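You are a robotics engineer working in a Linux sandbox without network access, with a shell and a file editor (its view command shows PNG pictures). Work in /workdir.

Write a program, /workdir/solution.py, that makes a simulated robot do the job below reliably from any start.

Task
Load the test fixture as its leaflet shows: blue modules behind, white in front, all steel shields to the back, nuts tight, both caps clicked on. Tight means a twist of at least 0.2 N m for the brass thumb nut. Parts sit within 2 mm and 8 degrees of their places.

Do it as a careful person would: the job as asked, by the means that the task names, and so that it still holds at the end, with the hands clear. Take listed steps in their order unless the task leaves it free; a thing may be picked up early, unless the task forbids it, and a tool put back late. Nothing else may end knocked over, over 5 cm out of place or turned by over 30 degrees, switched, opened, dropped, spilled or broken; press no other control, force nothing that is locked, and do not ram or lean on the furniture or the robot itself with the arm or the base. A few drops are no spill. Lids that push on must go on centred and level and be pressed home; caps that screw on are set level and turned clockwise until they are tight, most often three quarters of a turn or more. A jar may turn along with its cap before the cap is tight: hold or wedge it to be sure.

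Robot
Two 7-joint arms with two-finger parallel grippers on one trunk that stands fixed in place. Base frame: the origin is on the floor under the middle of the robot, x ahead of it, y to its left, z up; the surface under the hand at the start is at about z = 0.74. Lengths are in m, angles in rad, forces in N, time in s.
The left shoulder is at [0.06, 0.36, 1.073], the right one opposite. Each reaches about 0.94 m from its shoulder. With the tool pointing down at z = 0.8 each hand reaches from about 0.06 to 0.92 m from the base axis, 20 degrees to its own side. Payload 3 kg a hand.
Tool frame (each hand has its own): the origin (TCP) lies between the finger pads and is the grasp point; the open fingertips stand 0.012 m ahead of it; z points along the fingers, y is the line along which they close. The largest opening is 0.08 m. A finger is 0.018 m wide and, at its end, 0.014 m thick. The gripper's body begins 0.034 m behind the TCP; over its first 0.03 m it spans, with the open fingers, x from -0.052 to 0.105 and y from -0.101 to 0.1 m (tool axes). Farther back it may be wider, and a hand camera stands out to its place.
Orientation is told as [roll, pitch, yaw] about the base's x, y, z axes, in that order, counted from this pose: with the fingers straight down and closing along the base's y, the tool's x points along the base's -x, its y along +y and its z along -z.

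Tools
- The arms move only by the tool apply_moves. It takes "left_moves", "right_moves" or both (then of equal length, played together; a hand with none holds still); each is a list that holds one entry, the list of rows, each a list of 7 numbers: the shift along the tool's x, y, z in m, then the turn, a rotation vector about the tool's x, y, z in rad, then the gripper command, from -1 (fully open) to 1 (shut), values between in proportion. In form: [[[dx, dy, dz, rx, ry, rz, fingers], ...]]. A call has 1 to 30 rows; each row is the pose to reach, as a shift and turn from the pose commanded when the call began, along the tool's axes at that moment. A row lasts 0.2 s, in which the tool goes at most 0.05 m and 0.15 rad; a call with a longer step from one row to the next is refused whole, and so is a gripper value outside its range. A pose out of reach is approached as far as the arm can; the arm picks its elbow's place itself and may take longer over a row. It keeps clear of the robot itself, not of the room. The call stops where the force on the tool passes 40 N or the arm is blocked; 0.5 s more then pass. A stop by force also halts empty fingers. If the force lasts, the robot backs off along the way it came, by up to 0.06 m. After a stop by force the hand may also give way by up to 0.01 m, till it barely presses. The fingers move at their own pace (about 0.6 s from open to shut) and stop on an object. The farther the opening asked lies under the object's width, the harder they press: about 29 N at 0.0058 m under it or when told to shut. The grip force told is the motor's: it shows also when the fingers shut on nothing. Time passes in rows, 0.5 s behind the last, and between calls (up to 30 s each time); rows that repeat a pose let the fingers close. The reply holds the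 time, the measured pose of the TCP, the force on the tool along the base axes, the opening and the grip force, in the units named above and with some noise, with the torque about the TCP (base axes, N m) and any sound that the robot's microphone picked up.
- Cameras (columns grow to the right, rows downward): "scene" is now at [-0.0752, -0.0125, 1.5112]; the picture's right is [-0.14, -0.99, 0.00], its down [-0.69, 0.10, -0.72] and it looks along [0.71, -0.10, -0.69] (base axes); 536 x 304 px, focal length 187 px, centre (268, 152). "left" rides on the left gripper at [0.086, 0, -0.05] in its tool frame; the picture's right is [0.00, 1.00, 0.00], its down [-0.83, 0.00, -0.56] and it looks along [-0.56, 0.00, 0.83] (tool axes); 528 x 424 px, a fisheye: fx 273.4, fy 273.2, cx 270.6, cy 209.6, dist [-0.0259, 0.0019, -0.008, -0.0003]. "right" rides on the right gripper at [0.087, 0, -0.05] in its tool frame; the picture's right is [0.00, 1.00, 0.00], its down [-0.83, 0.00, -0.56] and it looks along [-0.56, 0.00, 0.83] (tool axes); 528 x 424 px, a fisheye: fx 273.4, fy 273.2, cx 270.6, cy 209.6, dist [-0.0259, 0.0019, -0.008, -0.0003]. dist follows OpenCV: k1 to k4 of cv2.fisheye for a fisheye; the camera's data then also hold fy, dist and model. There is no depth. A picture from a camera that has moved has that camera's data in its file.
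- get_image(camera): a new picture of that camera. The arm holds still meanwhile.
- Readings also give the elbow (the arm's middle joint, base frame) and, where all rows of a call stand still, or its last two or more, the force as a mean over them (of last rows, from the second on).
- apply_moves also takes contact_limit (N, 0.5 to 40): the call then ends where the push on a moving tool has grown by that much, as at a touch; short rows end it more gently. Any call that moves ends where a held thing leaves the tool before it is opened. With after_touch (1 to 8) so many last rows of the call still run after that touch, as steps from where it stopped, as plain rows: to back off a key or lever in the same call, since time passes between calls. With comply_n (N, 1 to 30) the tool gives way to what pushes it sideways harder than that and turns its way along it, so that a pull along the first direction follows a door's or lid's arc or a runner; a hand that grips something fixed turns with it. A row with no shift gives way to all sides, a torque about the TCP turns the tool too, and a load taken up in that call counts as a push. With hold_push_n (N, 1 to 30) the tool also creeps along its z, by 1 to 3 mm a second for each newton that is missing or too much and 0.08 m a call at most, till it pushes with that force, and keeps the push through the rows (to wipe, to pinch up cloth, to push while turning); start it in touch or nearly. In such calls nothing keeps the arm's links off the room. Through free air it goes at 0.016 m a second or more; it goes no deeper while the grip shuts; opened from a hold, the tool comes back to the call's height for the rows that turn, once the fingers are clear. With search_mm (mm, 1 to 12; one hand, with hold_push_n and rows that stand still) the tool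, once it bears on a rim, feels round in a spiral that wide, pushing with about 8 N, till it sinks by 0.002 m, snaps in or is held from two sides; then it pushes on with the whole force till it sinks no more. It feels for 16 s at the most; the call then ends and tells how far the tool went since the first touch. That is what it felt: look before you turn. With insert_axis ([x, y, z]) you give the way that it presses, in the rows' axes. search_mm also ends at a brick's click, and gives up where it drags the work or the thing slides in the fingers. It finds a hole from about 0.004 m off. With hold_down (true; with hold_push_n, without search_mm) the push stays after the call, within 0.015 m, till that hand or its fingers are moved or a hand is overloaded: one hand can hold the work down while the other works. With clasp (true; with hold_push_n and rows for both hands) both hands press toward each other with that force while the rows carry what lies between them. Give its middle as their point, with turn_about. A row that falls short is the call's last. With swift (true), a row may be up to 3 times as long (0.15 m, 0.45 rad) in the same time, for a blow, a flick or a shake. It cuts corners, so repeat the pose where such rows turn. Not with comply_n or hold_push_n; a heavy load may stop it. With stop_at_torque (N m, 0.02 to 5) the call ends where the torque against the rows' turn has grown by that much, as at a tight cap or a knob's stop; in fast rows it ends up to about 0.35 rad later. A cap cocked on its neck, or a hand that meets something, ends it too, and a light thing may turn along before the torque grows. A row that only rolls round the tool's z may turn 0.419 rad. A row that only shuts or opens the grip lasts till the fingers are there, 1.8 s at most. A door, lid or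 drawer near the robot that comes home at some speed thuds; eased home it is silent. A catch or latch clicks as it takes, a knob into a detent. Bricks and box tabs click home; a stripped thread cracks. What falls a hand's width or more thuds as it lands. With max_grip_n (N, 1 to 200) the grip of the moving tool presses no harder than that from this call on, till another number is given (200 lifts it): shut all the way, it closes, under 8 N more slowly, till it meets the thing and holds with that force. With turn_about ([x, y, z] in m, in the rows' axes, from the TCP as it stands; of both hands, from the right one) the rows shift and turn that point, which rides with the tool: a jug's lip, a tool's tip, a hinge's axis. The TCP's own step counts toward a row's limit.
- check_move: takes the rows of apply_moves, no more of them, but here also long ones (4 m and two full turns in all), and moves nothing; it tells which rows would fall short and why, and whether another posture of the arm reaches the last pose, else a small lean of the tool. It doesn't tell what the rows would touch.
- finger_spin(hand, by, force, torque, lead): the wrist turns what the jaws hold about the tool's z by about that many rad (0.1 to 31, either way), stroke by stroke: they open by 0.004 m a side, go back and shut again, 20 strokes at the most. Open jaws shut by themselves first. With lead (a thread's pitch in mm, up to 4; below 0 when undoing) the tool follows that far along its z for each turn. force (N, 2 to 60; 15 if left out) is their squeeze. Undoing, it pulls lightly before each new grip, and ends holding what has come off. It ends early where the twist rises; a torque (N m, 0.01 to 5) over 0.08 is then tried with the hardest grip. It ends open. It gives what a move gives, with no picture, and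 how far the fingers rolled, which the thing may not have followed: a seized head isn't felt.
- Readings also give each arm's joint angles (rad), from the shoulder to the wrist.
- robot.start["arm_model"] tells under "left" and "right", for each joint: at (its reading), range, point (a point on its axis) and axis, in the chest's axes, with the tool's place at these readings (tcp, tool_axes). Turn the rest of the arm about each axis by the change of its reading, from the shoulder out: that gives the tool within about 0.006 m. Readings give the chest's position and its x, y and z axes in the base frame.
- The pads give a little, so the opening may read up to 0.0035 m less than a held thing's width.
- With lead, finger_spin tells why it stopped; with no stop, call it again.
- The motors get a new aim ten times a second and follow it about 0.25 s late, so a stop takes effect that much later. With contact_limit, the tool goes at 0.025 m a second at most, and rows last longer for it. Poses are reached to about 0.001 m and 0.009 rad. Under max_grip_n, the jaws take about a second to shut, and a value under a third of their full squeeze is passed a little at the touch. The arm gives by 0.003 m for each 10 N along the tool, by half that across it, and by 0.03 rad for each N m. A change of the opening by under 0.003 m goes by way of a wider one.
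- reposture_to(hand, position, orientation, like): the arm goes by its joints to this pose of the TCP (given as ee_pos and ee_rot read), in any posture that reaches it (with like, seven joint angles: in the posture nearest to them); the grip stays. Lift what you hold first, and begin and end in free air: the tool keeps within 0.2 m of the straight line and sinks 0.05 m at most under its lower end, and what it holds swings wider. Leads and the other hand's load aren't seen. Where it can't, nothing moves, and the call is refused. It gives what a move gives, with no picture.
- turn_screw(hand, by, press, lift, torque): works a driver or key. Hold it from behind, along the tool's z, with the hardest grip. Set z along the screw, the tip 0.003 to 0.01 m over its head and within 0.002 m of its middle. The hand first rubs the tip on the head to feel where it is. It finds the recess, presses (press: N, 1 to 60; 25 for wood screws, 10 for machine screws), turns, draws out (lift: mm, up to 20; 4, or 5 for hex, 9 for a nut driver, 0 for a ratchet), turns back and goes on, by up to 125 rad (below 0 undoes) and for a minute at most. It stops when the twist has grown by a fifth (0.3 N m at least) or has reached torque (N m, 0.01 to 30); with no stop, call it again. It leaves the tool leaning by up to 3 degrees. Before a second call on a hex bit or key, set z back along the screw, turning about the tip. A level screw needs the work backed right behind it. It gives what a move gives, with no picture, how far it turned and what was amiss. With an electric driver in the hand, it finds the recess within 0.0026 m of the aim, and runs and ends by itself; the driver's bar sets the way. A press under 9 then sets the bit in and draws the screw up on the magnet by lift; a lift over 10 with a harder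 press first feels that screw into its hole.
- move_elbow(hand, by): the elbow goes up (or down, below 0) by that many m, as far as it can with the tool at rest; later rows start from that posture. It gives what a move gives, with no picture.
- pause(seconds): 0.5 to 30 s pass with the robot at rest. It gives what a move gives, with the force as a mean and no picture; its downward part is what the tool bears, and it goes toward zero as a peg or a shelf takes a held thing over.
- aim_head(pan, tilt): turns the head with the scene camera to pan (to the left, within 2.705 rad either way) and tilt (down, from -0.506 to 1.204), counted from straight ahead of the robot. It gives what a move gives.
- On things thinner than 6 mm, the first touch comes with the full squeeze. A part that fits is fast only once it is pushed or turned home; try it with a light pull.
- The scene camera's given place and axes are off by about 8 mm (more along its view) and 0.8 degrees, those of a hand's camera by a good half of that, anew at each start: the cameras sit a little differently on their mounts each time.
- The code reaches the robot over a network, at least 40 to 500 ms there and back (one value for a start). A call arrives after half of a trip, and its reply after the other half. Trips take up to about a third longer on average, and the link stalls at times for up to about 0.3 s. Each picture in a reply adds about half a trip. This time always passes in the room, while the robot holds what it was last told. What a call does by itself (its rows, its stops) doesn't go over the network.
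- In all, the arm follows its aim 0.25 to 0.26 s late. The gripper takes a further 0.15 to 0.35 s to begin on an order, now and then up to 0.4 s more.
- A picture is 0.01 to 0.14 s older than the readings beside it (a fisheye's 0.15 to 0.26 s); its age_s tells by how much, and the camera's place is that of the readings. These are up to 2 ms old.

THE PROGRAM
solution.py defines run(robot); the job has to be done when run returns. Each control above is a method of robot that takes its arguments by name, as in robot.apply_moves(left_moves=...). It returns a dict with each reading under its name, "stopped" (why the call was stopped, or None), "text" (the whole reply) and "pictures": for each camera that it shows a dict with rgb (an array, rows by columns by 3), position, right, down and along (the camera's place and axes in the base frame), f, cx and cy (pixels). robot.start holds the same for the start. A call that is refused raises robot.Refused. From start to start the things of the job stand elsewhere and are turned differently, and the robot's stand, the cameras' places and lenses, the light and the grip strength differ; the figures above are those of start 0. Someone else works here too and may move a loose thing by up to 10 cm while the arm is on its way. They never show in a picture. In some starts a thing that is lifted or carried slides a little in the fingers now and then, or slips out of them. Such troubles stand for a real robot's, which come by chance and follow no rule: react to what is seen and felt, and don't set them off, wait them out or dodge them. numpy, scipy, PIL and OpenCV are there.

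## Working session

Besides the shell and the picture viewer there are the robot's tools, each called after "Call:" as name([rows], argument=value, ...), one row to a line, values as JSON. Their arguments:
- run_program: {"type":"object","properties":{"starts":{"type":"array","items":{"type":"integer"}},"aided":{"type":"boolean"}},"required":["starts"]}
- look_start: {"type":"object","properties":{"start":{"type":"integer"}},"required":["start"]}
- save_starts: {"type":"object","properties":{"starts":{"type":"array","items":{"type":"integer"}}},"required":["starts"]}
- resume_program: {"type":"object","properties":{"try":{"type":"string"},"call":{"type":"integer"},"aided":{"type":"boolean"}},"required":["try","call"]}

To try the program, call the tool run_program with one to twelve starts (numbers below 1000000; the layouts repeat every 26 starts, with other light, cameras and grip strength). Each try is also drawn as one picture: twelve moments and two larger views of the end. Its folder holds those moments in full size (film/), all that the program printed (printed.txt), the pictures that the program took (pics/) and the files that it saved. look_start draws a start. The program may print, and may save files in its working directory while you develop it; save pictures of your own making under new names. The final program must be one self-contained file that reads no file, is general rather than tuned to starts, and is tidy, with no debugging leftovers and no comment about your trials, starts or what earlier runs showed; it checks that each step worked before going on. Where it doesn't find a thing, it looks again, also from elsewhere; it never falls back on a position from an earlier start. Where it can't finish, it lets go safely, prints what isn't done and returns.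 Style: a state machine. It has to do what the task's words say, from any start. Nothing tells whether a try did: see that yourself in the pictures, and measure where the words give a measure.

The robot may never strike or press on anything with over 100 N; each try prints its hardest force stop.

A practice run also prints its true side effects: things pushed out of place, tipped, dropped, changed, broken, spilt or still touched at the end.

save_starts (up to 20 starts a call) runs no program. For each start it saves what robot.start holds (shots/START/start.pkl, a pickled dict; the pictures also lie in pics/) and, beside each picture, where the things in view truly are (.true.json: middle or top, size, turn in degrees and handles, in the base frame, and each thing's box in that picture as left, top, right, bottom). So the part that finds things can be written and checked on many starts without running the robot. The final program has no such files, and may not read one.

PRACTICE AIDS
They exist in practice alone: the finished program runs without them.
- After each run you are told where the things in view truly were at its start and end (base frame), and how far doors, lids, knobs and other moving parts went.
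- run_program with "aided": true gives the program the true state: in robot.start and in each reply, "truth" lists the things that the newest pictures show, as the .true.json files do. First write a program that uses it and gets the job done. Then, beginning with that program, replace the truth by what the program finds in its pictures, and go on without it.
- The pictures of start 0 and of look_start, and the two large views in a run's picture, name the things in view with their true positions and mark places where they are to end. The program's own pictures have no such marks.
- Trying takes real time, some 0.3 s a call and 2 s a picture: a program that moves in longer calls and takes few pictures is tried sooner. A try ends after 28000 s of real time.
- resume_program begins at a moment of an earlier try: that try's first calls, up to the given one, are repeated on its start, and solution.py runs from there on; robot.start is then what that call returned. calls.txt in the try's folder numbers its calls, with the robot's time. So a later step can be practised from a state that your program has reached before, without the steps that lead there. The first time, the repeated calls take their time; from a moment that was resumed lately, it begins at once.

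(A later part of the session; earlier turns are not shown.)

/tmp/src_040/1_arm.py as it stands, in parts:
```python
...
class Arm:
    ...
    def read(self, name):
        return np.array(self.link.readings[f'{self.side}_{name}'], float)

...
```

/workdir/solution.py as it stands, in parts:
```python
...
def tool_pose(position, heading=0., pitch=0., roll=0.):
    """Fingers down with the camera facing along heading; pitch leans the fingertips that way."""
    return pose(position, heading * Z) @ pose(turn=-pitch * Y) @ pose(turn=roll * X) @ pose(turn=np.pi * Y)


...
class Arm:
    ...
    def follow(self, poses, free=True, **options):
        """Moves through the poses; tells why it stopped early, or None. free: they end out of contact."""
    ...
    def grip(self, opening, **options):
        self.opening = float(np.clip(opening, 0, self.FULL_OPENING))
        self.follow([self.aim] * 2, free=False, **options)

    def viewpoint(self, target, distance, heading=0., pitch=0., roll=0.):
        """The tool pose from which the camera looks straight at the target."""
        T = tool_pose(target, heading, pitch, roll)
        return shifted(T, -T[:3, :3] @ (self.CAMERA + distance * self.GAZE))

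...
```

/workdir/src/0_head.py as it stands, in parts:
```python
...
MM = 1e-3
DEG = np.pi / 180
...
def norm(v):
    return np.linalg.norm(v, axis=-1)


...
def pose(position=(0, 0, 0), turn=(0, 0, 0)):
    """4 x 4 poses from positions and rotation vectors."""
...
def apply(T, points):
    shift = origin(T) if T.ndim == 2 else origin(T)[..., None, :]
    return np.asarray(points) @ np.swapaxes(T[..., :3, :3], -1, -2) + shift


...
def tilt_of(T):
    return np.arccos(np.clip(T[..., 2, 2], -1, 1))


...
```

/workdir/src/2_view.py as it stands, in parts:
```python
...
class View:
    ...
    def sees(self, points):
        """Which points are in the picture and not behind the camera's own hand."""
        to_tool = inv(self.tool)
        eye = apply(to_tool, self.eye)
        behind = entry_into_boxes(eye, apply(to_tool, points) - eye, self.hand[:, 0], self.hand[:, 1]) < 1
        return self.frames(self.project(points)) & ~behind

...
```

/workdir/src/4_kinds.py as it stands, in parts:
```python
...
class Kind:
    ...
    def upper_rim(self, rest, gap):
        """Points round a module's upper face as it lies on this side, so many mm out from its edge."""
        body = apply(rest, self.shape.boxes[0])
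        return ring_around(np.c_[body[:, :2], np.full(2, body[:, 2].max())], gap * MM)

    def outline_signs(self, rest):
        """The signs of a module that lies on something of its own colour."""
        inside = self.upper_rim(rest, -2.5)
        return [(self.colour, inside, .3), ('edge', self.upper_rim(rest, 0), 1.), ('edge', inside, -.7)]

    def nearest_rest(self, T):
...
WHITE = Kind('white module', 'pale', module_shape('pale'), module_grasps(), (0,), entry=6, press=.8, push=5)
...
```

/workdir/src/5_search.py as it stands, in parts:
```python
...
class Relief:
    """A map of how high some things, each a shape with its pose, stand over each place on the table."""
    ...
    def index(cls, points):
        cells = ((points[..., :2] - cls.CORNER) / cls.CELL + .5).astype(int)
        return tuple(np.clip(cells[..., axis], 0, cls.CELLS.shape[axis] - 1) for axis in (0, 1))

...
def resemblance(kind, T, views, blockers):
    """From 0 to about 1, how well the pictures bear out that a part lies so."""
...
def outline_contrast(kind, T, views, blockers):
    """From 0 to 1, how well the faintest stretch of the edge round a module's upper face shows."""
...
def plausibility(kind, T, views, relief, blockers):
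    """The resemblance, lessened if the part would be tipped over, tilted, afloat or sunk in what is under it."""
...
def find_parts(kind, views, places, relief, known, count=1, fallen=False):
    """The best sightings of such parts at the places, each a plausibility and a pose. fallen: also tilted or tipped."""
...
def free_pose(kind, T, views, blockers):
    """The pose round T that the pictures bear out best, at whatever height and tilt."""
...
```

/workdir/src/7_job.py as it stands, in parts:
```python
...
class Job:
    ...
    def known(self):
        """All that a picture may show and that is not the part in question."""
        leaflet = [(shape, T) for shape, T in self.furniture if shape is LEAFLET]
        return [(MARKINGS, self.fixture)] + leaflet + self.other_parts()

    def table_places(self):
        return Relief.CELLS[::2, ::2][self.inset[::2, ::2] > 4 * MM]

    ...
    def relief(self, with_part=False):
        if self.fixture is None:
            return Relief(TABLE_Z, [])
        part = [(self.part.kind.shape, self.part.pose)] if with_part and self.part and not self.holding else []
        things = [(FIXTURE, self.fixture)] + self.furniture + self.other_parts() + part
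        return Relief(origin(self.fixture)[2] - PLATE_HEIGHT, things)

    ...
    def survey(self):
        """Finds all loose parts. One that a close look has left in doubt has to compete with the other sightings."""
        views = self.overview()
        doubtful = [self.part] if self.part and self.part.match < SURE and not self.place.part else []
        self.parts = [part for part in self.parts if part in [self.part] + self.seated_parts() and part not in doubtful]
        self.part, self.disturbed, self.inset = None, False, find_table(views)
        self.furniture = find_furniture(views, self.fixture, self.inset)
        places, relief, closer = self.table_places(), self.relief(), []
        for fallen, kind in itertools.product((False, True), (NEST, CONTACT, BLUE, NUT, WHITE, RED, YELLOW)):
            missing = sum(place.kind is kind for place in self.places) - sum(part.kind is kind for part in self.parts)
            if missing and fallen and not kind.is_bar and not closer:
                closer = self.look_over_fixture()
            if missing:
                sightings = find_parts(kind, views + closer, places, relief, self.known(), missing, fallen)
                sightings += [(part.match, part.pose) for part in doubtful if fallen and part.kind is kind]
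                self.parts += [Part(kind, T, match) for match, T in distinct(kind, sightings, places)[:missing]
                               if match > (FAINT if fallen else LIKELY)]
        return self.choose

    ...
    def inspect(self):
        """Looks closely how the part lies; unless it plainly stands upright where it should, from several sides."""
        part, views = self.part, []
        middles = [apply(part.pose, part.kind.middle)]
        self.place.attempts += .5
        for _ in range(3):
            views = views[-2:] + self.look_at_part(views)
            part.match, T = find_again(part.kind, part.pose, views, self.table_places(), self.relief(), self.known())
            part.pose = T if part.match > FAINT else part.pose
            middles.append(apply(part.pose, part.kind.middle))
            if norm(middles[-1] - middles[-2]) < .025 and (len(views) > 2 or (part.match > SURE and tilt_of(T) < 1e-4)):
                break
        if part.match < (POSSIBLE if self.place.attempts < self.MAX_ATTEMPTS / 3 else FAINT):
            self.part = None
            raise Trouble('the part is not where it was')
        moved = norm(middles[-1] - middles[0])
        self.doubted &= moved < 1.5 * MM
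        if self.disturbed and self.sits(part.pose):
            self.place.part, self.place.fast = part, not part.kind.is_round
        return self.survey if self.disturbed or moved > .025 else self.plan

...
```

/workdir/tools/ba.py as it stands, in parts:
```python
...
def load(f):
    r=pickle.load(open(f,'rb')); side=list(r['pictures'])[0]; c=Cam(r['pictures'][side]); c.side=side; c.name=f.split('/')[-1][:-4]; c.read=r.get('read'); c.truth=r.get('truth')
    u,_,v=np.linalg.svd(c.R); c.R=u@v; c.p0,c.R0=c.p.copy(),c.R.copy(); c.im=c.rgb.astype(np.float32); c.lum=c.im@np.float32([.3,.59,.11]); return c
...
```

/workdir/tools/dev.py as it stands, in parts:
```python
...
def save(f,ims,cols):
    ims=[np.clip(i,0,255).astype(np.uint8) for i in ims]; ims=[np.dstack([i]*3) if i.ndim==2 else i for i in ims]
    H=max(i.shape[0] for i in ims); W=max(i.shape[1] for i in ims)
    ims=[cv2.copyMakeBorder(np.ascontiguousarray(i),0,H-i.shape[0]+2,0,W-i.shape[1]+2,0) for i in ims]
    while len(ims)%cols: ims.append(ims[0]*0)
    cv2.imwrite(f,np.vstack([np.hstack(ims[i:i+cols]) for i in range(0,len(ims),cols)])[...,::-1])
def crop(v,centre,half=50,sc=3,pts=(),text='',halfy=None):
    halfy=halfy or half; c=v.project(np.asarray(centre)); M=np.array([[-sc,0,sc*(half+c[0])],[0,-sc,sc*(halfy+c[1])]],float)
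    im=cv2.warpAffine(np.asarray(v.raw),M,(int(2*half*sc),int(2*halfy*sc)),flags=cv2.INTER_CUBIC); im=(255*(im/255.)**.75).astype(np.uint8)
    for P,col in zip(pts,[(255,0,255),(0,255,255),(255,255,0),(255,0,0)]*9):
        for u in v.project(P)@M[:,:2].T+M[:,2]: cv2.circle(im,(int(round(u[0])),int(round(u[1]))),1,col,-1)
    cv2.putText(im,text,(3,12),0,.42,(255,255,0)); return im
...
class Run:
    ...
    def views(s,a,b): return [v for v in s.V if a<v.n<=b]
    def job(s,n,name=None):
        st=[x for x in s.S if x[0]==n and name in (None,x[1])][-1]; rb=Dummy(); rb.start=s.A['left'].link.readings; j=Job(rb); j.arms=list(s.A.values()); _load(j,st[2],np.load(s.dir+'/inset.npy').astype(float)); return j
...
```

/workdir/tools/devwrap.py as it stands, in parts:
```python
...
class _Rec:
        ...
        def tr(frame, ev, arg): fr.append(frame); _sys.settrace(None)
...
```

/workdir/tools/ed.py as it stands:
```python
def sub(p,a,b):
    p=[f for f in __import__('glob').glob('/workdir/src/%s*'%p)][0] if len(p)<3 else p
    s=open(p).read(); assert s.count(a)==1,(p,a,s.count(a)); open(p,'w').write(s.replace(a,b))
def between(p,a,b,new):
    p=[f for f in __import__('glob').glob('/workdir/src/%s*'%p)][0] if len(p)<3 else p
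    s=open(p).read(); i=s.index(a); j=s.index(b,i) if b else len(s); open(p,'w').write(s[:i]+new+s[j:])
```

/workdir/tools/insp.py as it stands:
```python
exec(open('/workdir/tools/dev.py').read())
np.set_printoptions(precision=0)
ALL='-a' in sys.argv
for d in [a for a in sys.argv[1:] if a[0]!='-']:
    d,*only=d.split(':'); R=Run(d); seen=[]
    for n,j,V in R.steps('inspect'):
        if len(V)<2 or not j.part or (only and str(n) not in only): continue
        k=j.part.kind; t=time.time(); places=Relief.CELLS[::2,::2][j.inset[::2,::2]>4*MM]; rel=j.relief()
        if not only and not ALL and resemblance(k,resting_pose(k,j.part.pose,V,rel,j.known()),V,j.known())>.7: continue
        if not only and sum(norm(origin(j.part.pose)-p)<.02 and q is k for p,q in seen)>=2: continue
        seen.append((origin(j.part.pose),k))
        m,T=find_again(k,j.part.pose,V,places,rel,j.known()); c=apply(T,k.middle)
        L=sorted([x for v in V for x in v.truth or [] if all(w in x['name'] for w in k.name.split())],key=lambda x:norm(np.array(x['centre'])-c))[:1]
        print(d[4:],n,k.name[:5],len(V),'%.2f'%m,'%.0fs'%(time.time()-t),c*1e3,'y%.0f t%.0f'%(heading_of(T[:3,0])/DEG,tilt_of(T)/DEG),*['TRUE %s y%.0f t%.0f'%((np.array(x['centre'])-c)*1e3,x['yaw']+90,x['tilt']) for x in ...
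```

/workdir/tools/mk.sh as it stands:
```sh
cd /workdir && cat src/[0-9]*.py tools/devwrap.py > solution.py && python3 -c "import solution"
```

```bash
cd /workdir; cp -r src /tmp/src_042; python3 - <<'EOF'
exec(open('tools/ed.py').read())
sub('4','''        """The signs of a module that lies on something of its own colour."""
        inside = self.upper_rim(rest, -2.5)
        return [(self.colour, inside, .3), ('edge', self.upper_rim(rest, 0), 1.), ('edge', inside, -.7)]
''','''        """The signs of a module that lies on something of its own colour. Its narrow sides bear golden contacts."""
        inside, on_edge = self.upper_rim(rest, -2.5), abs(rest[2, 2]) < .5
        face = ('brass', inside, 1.5) if on_edge else ('edge', inside, -.7)
        return [(self.colour, inside, .3), ('edge', self.upper_rim(rest, 0), 1.), face]
''')
EOF
cat > /tmp/w83.py <<'EOF'
exec(open('/workdir/tools/dev.py').read())
np.set_printoptions(precision=0)
k=WHITE; R=Run('042_start81')
for a,b in eval(sys.argv[1]):
    V=R.views(a,b); j=R.job(b,'choose'); tr=[x for x in V[-1].truth if 'white' in x['name'] and x['centre'][2]>.76][0]; c=np.array(tr['centre'])
    print(a,'true',c*1e3,tr['yaw']+90,tr['tilt'],'had',apply(j.parts[-1].pose,k.middle)*1e3,round(tilt_of(j.parts[-1].pose)/DEG))
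    j.parts.pop(); j.part=None; rel=j.relief(); known=j.known()
    T=pose(c-k.middle,(tr['yaw']+90)*DEG*Z); U=free_pose(k,T,V[-4:],known); print('  at truth',apply(U,k.middle)*1e3,round(tilt_of(U)/DEG),'res %.2f outl %.2f plaus %.2f'%(resemblance(k,U,V[-4:],known),outline_contrast(k,U,V[-4:],known),plausibility(k,U,V[-4:],rel,known)))
    print('  ',[('%.2f'%m,(apply(T,k.middle)-c)*1e3,round(tilt_of(T)/DEG)) for m,T in find_parts(k,V,j.table_places(),rel,known,1,True)])
    save('/workdir/view/s%d.png'%a,[crop(v,c,45,3) for v in V[-4:]],4)
EOF
(python3 /tmp/w83.py "[(183,210),(311,338)]" > /tmp/o1 2>&1 &  python3 /tmp/w83.py "[(439,466)]" > /tmp/o2 2>&1; wait); cat /tmp/o1 /tmp/o2; python3 -c "
import cv2,numpy as np
cv2.imwrite('/workdir/view/a.png',np.vstack([cv2.imread('/workdir/view/s%d.png'%a) for a in (311,439)]))"
```

```text
183 true [777. -67. 769.] 180.0 90 had [739. 545. 747.] 90
  at truth [777. -70. 776.] 16 res 0.31 outl 0.41 plaus -0.12
   [('0.60', array([-107.,  606.,  -19.]), 54)]
311 true [779. -65. 769.] 0.0 25 had [777. 217. 748.] 0
  at truth [779. -64. 769.] 24 res 0.89 outl 0.99 plaus 0.82
   [('0.51', array([-218.,  611.,  -22.]), 90)]
439 true [789. -69. 766.] -3.0 0 had [ 565. -643.  749.] 52
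  at truth [789. -68. 766.] 1 res 0.86 outl 1.00 plaus 0.79
   [('0.79', array([-0.,  1.,  0.]), 1)]
```

```bash
cd /workdir; sed 's/m,T=find_again(k,j.part.pose,V,/V=V[:2]; m,T=find_again(k,j.part.pose,V,/' tools/insp.py > /tmp/insp2.py; (python3 /tmp/insp2.py 042_start81:171:559 042_start76:355:449 042_start77:207 > /tmp/o1 2>&1 &  python3 /tmp/insp2.py 042_start78:174:285 042_start79:174:269 042_start80:176:288 > /tmp/o2 2>&1; wait); cat /tmp/o1 /tmp/o2 | cut -c1-160
```

```text
start81 171 white 2 0.66 33s [777. -66. 769.] y1 t90 TRUE [ 0. -1.  0.] y180 t90
start81 559 white 2 0.51 69s [809. -47. 761.] y-47 t90 TRUE [ 1. -2. -0.] y230 t90
start76 355 white 2 0.43 61s [ 787. -103.  758.] y93 t139 TRUE [-16.  14.  14.] y90 t88
start76 449 white 2 0.84 38s [790.  41. 769.] y-66 t170 TRUE [ 0.  1. -0.] y112 t168
start77 207 white 2 0.80 32s [771. -89. 770.] y137 t165 TRUE [-1. -1.  0.] y-41 t164
start78 174 white 2 0.77 33s [794. -64. 771.] y-59 t167 TRUE [ 0.  1. -1.] y122 t166
start78 285 white 2 0.79 33s [811.   2. 758.] y18 t179 TRUE [-1.  1. -0.] y198 t180
start79 174 white 2 0.75 35s [ 776. -104.  767.] y2 t18 TRUE [-1.  1.  2.] y3 t20
start79 269 white 2 0.67 33s [790.   7. 767.] y8 t17 TRUE [-0.  1.  1.] y9 t17
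start80 176 white 2 0.67 32s [781. -51. 769.] y-149 t168 TRUE [-0.  1.  0.] y211 t169
start80 288 white 2 0.48 66s [772.   8. 768.] y27 t8 TRUE [-1.  0.  1.] y29 t11
```

```bash
cd /workdir; (python3 tools/insp.py 042_start76:355 > /tmp/o1 2>&1 & python3 /tmp/w83.py "[(183,210)]" > /tmp/o2 2>&1; wait); cat /tmp/o1 /tmp/o2 | cut -c1-160; cat > /tmp/w84.py <<'EOF'
exec(open('/workdir/tools/dev.py').read())
R=Run('042_start76'); V=R.views(355,364); c=np.array([.771,-.089,.772])
R2=Run('042_start81'); V2=R2.views(183,210); c2=np.array([.777,-.067,.769]); f=np.array([.67,.539,.75])
near=sorted(V2,key=lambda v:norm(v.eye-f)+~v.sees(f))[:2]
save('/workdir/view/a.png',[crop(v,c,45,3) for v in V]+[crop(v,c2,45,3) for v in V2[-4:]]+[crop(v,f,90,1.5) for v in near],4)
EOF
python3 /tmp/w84.py
```

```text
start76 355 white 4 0.64 53s [771. -90. 771.] y9 t93 TRUE [-0.  1.  1.] y90 t88
183 true [777. -67. 769.] 180.0 90 had [739. 545. 747.] 90
  at truth [777. -70. 776.] 16 res 0.31 outl 0.41 plaus -0.12
   [('0.60', array([-107.,  606.,  -19.]), 54)]
```

View /workdir/view/a.png

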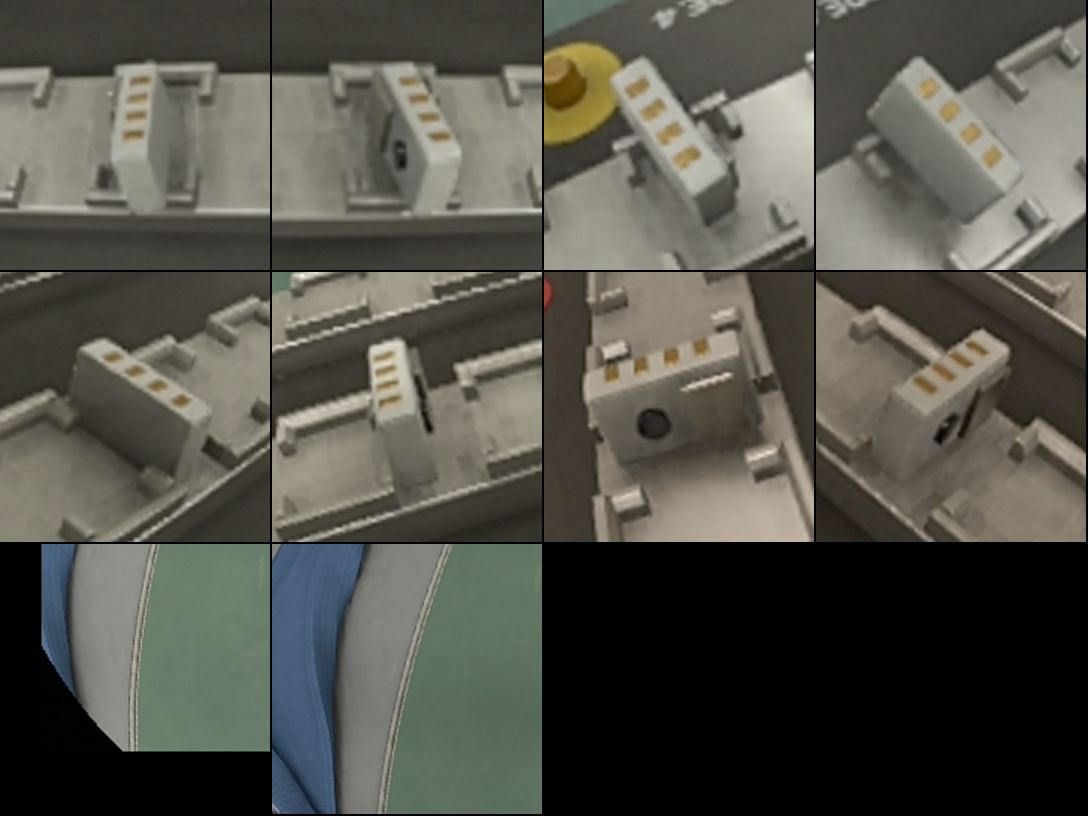

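```bash
cd /workdir; python3 - <<'EOF'
exec(open('/workdir/tools/dev.py').read())
I=np.load('runs/042_start81/inset.npy').astype(float)
print([round(1e3*float(I[Relief.index(np.array(p)/1e3)])) for p in ((670,539),(561,546),(739,545),(565,-643))])
EOF
grep -n "table_places" src/*.py
```

```text
[4, 0, 0, 0]
src/7_job.py:81:    def table_places(self):
src/7_job.py:222:        places, relief, closer = self.table_places(), self.relief(), []
src/7_job.py:268:            part.match, T = find_again(part.kind, part.pose, views, self.table_places(), self.relief(), self.known())
```

```bash
cd /workdir; python3 - <<'EOF'
exec(open('tools/ed.py').read())
sub('7','''    def table_places(self):
        return Relief.CELLS[::2, ::2][self.inset[::2, ::2] > 4 * MM]
''','''    def table_places(self, kind):
        """Where such a part may lie. The table's pale rim would pass for a white module."""
        return Relief.CELLS[::2, ::2][self.inset[::2, ::2] > (16 * MM if kind is WHITE else 4 * MM)]
''')
sub('7','''        places, relief, closer = self.table_places(), self.relief(), []
''','''        relief, closer = self.relief(), []
''')
sub('7','''            if missing:
                sightings = find_parts(''','''            if missing:
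                places = self.table_places(kind)
                sightings = find_parts(''')
sub('7','''        part, views = self.part, []
        middles''','''        part, places, views = self.part, self.table_places(self.part.kind), []
        middles''')
sub('7','views, self.table_places(), self.relief(), self.known())','views, places, self.relief(), self.known())')
EOF
diff -r /tmp/src_042 src; sed -i 's/j.table_places()/j.table_places(k)/' /tmp/w83.py; sh tools/mk.sh; (python3 /tmp/w83.py "[(183,210),(311,338)]" > /tmp/o1 2>&1 & (python3 /tmp/w83.py "[(439,466)]"; python3 tools/mock.py; tail -3 /tmp/mock/log.txt) > /tmp/o2 2>&1; wait); cat /tmp/o1 /tmp/o2 | cut -c1-200
```

```text
diff -r /tmp/src_042/4_kinds.py src/4_kinds.py
132,134c132,135
<         """The signs of a module that lies on something of its own colour."""
<         inside = self.upper_rim(rest, -2.5)
<         return [(self.colour, inside, .3), ('edge', self.upper_rim(rest, 0), 1.), ('edge', inside, -.7)]
---
>         """The signs of a module that lies on something of its own colour. Its narrow sides bear golden contacts."""
>         inside, on_edge = self.upper_rim(rest, -2.5), abs(rest[2, 2]) < .5
>         face = ('brass', inside, 1.5) if on_edge else ('edge', inside, -.7)
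>         return [(self.colour, inside, .3), ('edge', self.upper_rim(rest, 0), 1.), face]
diff -r /tmp/src_042/7_job.py src/7_job.py
81,82c81,83
<     def table_places(self):
<         return Relief.CELLS[::2, ::2][self.inset[::2, ::2] > 4 * MM]
---
>     def table_places(self, kind):
>         """Where such a part may lie. The table's pale rim would pass for a white module."""
>         return Relief.CELLS[::2, ::2][self.inset[::2, ::2] > (16 * MM if kind is WHITE else 4 * MM)]
222c223
<         places, relief, closer = self.table_places(), self.relief(), []
---
>         relief, closer = self.relief(), []
227a229
>                 places = self.table_places(kind)
263c265
<         part, views = self.part, []
---
>         part, places, views = self.part, self.table_places(self.part.kind), []
268c270
<             part.match, T = find_again(part.kind, part.pose, views, self.table_places(), self.relief(), self.known())
---
>             part.match, T = find_again(part.kind, part.pose, views, places, self.relief(), self.known())
183 true [777. -67. 769.] 180.0 90 had [739. 545. 747.] 90
  at truth [777. -70. 776.] 16 res 0.31 outl 0.41 plaus -0.12
   [('0.58', array([-1.,  1., -0.]), 90)]
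311 true [779. -65. 769.] 0.0 25 had [777. 217. 748.] 0
  at truth [779. -64. 769.] 24 res 0.89 outl 0.99 plaus 0.82
   [('0.45', array([300., 305., -19.]), 30)]
439 true [789. -69. 766.] -3.0 0 had [ 565. -643.  749.] 52
  at truth [789. -68. 766.] 1 res 0.86 outl 1.00 plaus 0.79
   [('0.79', array([-0.,  1.,  0.]), 1)]
right yellow cap done
Not done: left red cap, right yellow cap.
cpu 61 calls 804
```

```bash
cd /workdir; cat src/0_head.py; sed -n '1,/def follow/p' src/1_arm.py; sed -n '/def grip/,$p' src/1_arm.py; grep -n '#\|"""' src/2_view.py src/3_shape.py | cut -c1-170
```

```text
"""Loads the test fixture: two nest bars, ten modules, two contact bars, four nuts, two caps.

A state machine (class Job) finds the fixture and calibrates both hand cameras on it. Then it takes the
leaflet's steps in their order: look at a part, plan a grasp, pick, carry, insert, make fast, check. A part that
one grasp cannot bring home is set down on the table and taken anew; one that has tipped over is righted first.
Whenever a step goes wrong, the machine looks again and plans afresh. Lengths are in m and angles in rad.
"""
import contextlib
import itertools
import operator

import cv2
import numpy as np
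from scipy import ndimage
from scipy.spatial import KDTree
from scipy.spatial.transform import Rotation

MM = 1e-3
DEG = np.pi / 180
X, Y, Z = np.eye(3)
NOTHING = np.zeros((0, 3))
RANDOM = np.random.default_rng(0)

TABLE_Z = .74
PLATE_HEIGHT = 14 * MM

# The fixture's own frame lies on the plate, midway between the terminals: x to the back, y to the left.
TERMINAL_Y = 55 * MM
FRONT_ROW, BACK_ROW = 44.2 * MM, 116.2 * MM
STUD_Y = 122 * MM
STUD_HEIGHT = 41 * MM
POCKETS_Y = np.arange(-2, 3) * 38 * MM
LENS_X = -4       # mm from a module's middle; its shield is on the other side


class Trouble(Exception):
    """A step went wrong in a way that a fresh look may put right."""


class CannotFinish(Exception):
    """The job cannot go on."""


# ------------------------------------------------------------------------------------------- geometry

def norm(v):
    return np.linalg.norm(v, axis=-1)


def unit(v):
    return v / np.maximum(norm(v), 1e-12)[..., None]


def dot(a, b):
    return (a * b).sum(-1)


def pose(position=(0, 0, 0), turn=(0, 0, 0)):
    """4 x 4 poses from positions and rotation vectors."""
    position, turn = np.broadcast_arrays(position, turn)
    T = np.zeros((*turn.shape[:-1], 4, 4))
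    T[..., :3, :3] = Rotation.from_rotvec(turn.reshape(-1, 3).astype(float)).as_matrix().reshape(*turn.shape, 3)
    T[..., :3, 3], T[..., 3, 3] = position, 1
    return T


def origin(T):
    return T[..., :3, 3]


def apply(T, points):
    shift = origin(T) if T.ndim == 2 else origin(T)[..., None, :]
    return np.asarray(points) @ np.swapaxes(T[..., :3, :3], -1, -2) + shift


def shifted(T, by):
    shift = np.zeros((*np.shape(by)[:-1], 4, 4))
    shift[..., :3, 3] = by
    return T + shift


def nudged(T, motion):
    """T shifted by motion[:3] and turned about its own origin by motion[3:], both in base axes."""
    return pose(origin(T) + motion[..., :3], motion[..., 3:]) @ shifted(T, -origin(T))


def motion_between(A, B):
    """The motion that nudges A into B."""
    return np.r_[origin(B) - origin(A), Rotation.from_matrix(B[:3, :3] @ A[:3, :3].T).as_rotvec()]


def heading_of(v):
    return np.arctan2(v[..., 1], v[..., 0])


def tilt_of(T):
    return np.arccos(np.clip(T[..., 2, 2], -1, 1))


def flat_pose(position, height, T):
    """The level pose over or under a position that is turned like T."""
    return pose([*position[:2], height], heading_of(T[:3, 0]) * Z)


def turns(degrees):
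    """Poses turned about the vertical."""
    return pose(turn=np.array(degrees)[..., None] * DEG * Z)


def tool_pose(position, heading=0., pitch=0., roll=0.):
    """Fingers down with the camera facing along heading; pitch leans the fingertips that way."""
    return pose(position, heading * Z) @ pose(turn=-pitch * Y) @ pose(turn=roll * X) @ pose(turn=np.pi * Y)


def grid(*axes):
    return np.stack(np.meshgrid(*axes, indexing='ij'), -1)


def fill_boxes(boxes, spacing):
    """Points throughout some axis-aligned boxes, each given by its low and high corner."""
    blocks = [grid(*[np.linspace(a, b, int((b - a) / spacing) + 2) for a, b in box.T]) for box in boxes]
    return np.concatenate([block.reshape(-1, 3) for block in blocks])


def entry_into_boxes(eye, rays, low, high):
    """How many ray lengths from the eye each ray enters the first of some axis-aligned boxes."""
    eye, inverse = eye[..., None, :], 1 / np.where(abs(rays) < 1e-9, 1e-9, rays)[..., None, :]
    a, b = (low - eye) * inverse, (high - eye) * inverse
    near, far = np.minimum(a, b).max(-1), np.maximum(a, b).min(-1)
    return np.where((near < far) & (near > 0), near, np.inf).min(-1, initial=np.inf)


inv = np.linalg.inv
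first_item = operator.itemgetter(0)


# ------------------------------------------------------------------------------------------- the arms

class Link:
    """Calls the robot and keeps its newest readings and all that it heard."""

    def __init__(self, robot):
        self.robot = robot
        self.readings = robot.start
        self.sounds = []
        self.stops = 0

    def call(self, control, **arguments):
        self.readings = getattr(self.robot, control)(**arguments)
        self.stops += bool(self.readings['stopped'])
        if self.readings.get('heard'):
            self.sounds.append(str(self.readings['heard']))
        return self.readings


class Arm:
    ARM_LENGTH, HAND_LENGTH, WRIST_OFFSET = .7194, .207, .088
    TWIST_RANGE = 150 * DEG
    FULL_OPENING, EMPTY = .08, 4 * MM
    FELL_SHORT = 'it fell short'
    SCATTER = np.diag([.7 * MM] * 3 + [.0035] * 3) ** 2       # of the poses reached about those commanded
    CAMERA, GAZE = np.array([.087, 0, -.05]), np.array([-.563, 0, .826])

    def __init__(self, link, side):
        self.link, self.side = link, side
        self.sign = 1 if side == 'left' else -1
        self.shoulder = np.array([.06, .36 * self.sign, 1.073])
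        self.home = tool_pose([.7, .6 * self.sign, .98])     # well out, as the shoulder may flip over nearer in
        self.mount = np.eye(4)                # the camera's true pose, counted from its stated one
        self.balance = np.ones(3)             # colour gains that even out the camera's cast
        self.opening = self.FULL_OPENING
        self.aim = self.pose                  # the commanded pose, from which rows count, as reckoned
        self.doubt, self.stops = self.SCATTER, 0

    def read(self, name):
        return np.array(self.link.readings[f'{self.side}_{name}'], float)

    @property
    def pose(self):
        roll, pitch, yaw = self.read('ee_rot')
        return tool_pose(self.read('ee_pos'), yaw, -pitch, roll)

    @property
    def width(self):
        return float(self.read('width'))

    @property
    def force(self):
        return self.read('mean force' if f'{self.side}_mean force' in self.link.readings else 'wrist_force')

    def slack(self, T):
        """How much farther than these poses the arm could stretch."""
        z = T[..., :3, 2]
        wrist = origin(T) - self.HAND_LENGTH * z - self.shoulder
        along = dot(wrist, z)
        return self.ARM_LENGTH - np.hypot(along, norm(wrist - along[..., None] * z) - self.WRIST_OFFSET)

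    def wrist_axes(self, position, z):
        """The tool's x and y with the last joint in the middle of its range."""
        forearm = unit((position - self.HAND_LENGTH * z - self.shoulder) * [1, 1, 0]) - .3 * Z
        x = unit(dot(forearm, z)[..., None] * z - forearm)
        x = unit(x + self.sign * np.cross(z, x))
        return x, np.cross(z, x)

    def twist(self, T):
        """How far these poses take the last joint from the middle of its range."""
        x, y = self.wrist_axes(origin(T), T[..., :3, 2])
        return np.arctan2(dot(T[..., :3, 0], y), dot(T[..., :3, 0], x))

    def reaches(self, T, slack=5 * MM):
        outward = unit((origin(T) - self.shoulder) * [1, 1, 0])
        return (self.slack(T) > slack) & (abs(self.twist(T)) < self.TWIST_RANGE) & (dot(T[..., :3, 2], outward) > -.45)

    def way(self, start, goal, step=.04):
        """Poses on the straight line to the goal, the wrist turning the way round that its joint allows."""
        twists = self.twist(start), self.twist(goal)
        lean = np.arccos(np.clip(start[:3, 2] @ goal[:3, 2], -1, 1))
        count = max(norm(origin(goal) - origin(start)) / step, (abs(twists[1] - twists[0]) + 1.3 * lean) / .1)
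        poses = []
        for t in np.linspace(0, 1, int(count) + 2)[1:]:
            T = (1 - t) * start + t * goal
            z, twist = unit(T[:3, 2]), (1 - t) * twists[0] + t * twists[1]
            x, y = self.wrist_axes(origin(T), z)
            x = x * np.cos(twist) + y * np.sin(twist)
            T[:3, :3] = np.stack([x, np.cross(z, x), z], 1)
            poses.append(T)
        return poses

    def follow(self, poses, free=True, **options):
    def grip(self, opening, **options):
        self.opening = float(np.clip(opening, 0, self.FULL_OPENING))
        self.follow([self.aim] * 2, free=False, **options)

    def viewpoint(self, target, distance, heading=0., pitch=0., roll=0.):
        """The tool pose from which the camera looks straight at the target."""
        T = tool_pose(target, heading, pitch, roll)
        return shifted(T, -T[:3, :3] @ (self.CAMERA + distance * self.GAZE))

    def picture(self):
        return View(self.link.robot.get_image(camera=self.side)['pictures'][self.side], self)
src/2_view.py:3:# ------------------------------------------------------------------------------------------- pictures
src/2_view.py:6:    """One picture of a hand camera (a fisheye)."""
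src/2_view.py:37:        """Which pixels lie well inside the picture's lit circle."""
src/2_view.py:42:        """Which points are in the picture and not behind the camera's own hand."""
src/2_view.py:49:        """A mask of the pixels that show neither the hand nor any of the things, each a shape with its pose."""
src/2_view.py:59:        """The colours at a two-dimensional array of pixels."""
src/2_view.py:63:        """From 0 to 1, how much a two-dimensional array of points has the named colour."""
src/2_view.py:68:    """The gains that give the green table, which fills most of these pictures, a standard colour."""
src/2_view.py:98:    if colour == 'edge':      # needs a whole picture
src/3_shape.py:3:# ------------------------------------------------------------------------------------------- shapes
src/3_shape.py:15:    """What a thing looks like: points along its edges, coloured spots and boxes that block the view. Built in mm."""
src/3_shape.py:19:        self.edges = np.zeros((0, 4, 3))       # point, tangent and the normals of the two faces that meet there
src/3_shape.py:20:        self.sharp = np.zeros(0, bool)         # other edges show only against the background
src/3_shape.py:22:        self.spots = {}                        # colour: points and their normals
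src/3_shape.py:87:    """What on the fixture has the colour of a part: its terminals and its lettering."""
src/3_shape.py:95:    """The room that the leaflet takes up as it leans back from its foot."""
src/3_shape.py:155:FIXTURE = fixture_shape(True).box((-23, -153, -PLATE_HEIGHT / MM), (153, 153, 0))      # with a margin for the fingers
src/3_shape.py:159:# ------------------------------------------------------------------------------------------- fitting shapes to pictures
src/3_shape.py:162:    """The visible edges of a shape in one view, with the picture's contrast on lines across them."""
src/3_shape.py:180:        self.jacobian = np.c_[pull, np.cross(points - origin(T), pull)]     # pixels for each unit of motion
src/3_shape.py:190:        """For each point, how many pixels off its best match in the picture lies, and how good that is."""
src/3_shape.py:208:    """The motions that a fit may make, one column each, from typical sizes in mm and degrees."""
src/3_shape.py:214:    """Moves a shape onto the edges in the pictures: a random search, then least squares."""
src/3_shape.py:253:        if colour == 'pale':      # upright faces mirror the green table
src/3_shape.py:260:    """Fits the fixture's pose and the cameras' mounts to pictures of the fixture from many sides."""
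```

```bash
cd /workdir; grep -n "\.force\b" src/*.py; grep -n "\.grip(.*=" src/*.py; grep -n "viewpoint(" src/*.py; python3 - <<'EOF'
import ast,re,glob
s=''.join(open(f).read() for f in sorted(glob.glob('src/[0-9]*.py'))); t=ast.parse(s)
used={n.id for n in ast.walk(t) if isinstance(n,ast.Name) and isinstance(n.ctx,ast.Load)}|{n.attr for n in ast.walk(t) if isinstance(n,ast.Attribute) and isinstance(n.ctx,ast.Load)}
defs={n.name for n in ast.walk(t) if isinstance(n,(ast.FunctionDef,ast.ClassDef))}|{n.id for n in ast.walk(t) if isinstance(n,ast.Name) and isinstance(n.ctx,ast.Store)}|{n.attr for n in ast.walk(t) if isinstance(n,ast.Attribute) and isinstance(n.ctx,ast.Store)}
print(sorted(defs-used))
EOF
```

```text
src/1_arm.py:151:    def viewpoint(self, target, distance, heading=0., pitch=0., roll=0.):
src/6_plan.py:226:        T = arm.viewpoint(target, distance + farther, heading * DEG, pitch * DEG)
src/7_job.py:206:                T = arm.viewpoint(target, distance, arm.sign * heading * DEG, pitch * DEG)
['_', '__init__', 'force']
```

```bash
cd /workdir; python3 - <<'EOF'
exec(open('tools/ed.py').read())
sub('1','''    @property
    def force(self):
        return self.read('mean force' if f'{self.side}_mean force' in self.link.readings else 'wrist_force')

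''','')
sub('1','def grip(self, opening, **options):','def grip(self, opening):')
sub('1','self.follow([self.aim] * 2, free=False, **options)','self.follow([self.aim] * 2, free=False)')
sub('1','def viewpoint(self, target, distance, heading=0., pitch=0., roll=0.):','def viewpoint(self, target, distance, heading, pitch):')
sub('1','T = tool_pose(target, heading, pitch, roll)','T = tool_pose(target, heading, pitch)')
EOF
sh tools/mk.sh; python3 tools/mock.py 0.1; tail -3 /tmp/mock/log.txt | cut -c1-200; grep -c Traceback /tmp/mock/log.txt
cat src/[0-9]*.py > solution.py; rm -rf /tmp/src_043; cp -r src /tmp/src_043; python3 -c "import solution; print('imports')"; wc -l solution.py; tail -3 solution.py; grep -n -i -E "truth|pickle|open\(|np\.(save|load)|practice|debug|start [0-9]" solution.py; awk 'length>120' solution.py; md5sum solution.py
```

```text
right yellow cap done
Not done: left red cap, right yellow cap.
cpu 74 calls 863
0
imports
1962 solution.py

def run(robot):
    Job(robot).run()
2cc4331890232d4192f34b43aff06a6b  solution.py
```

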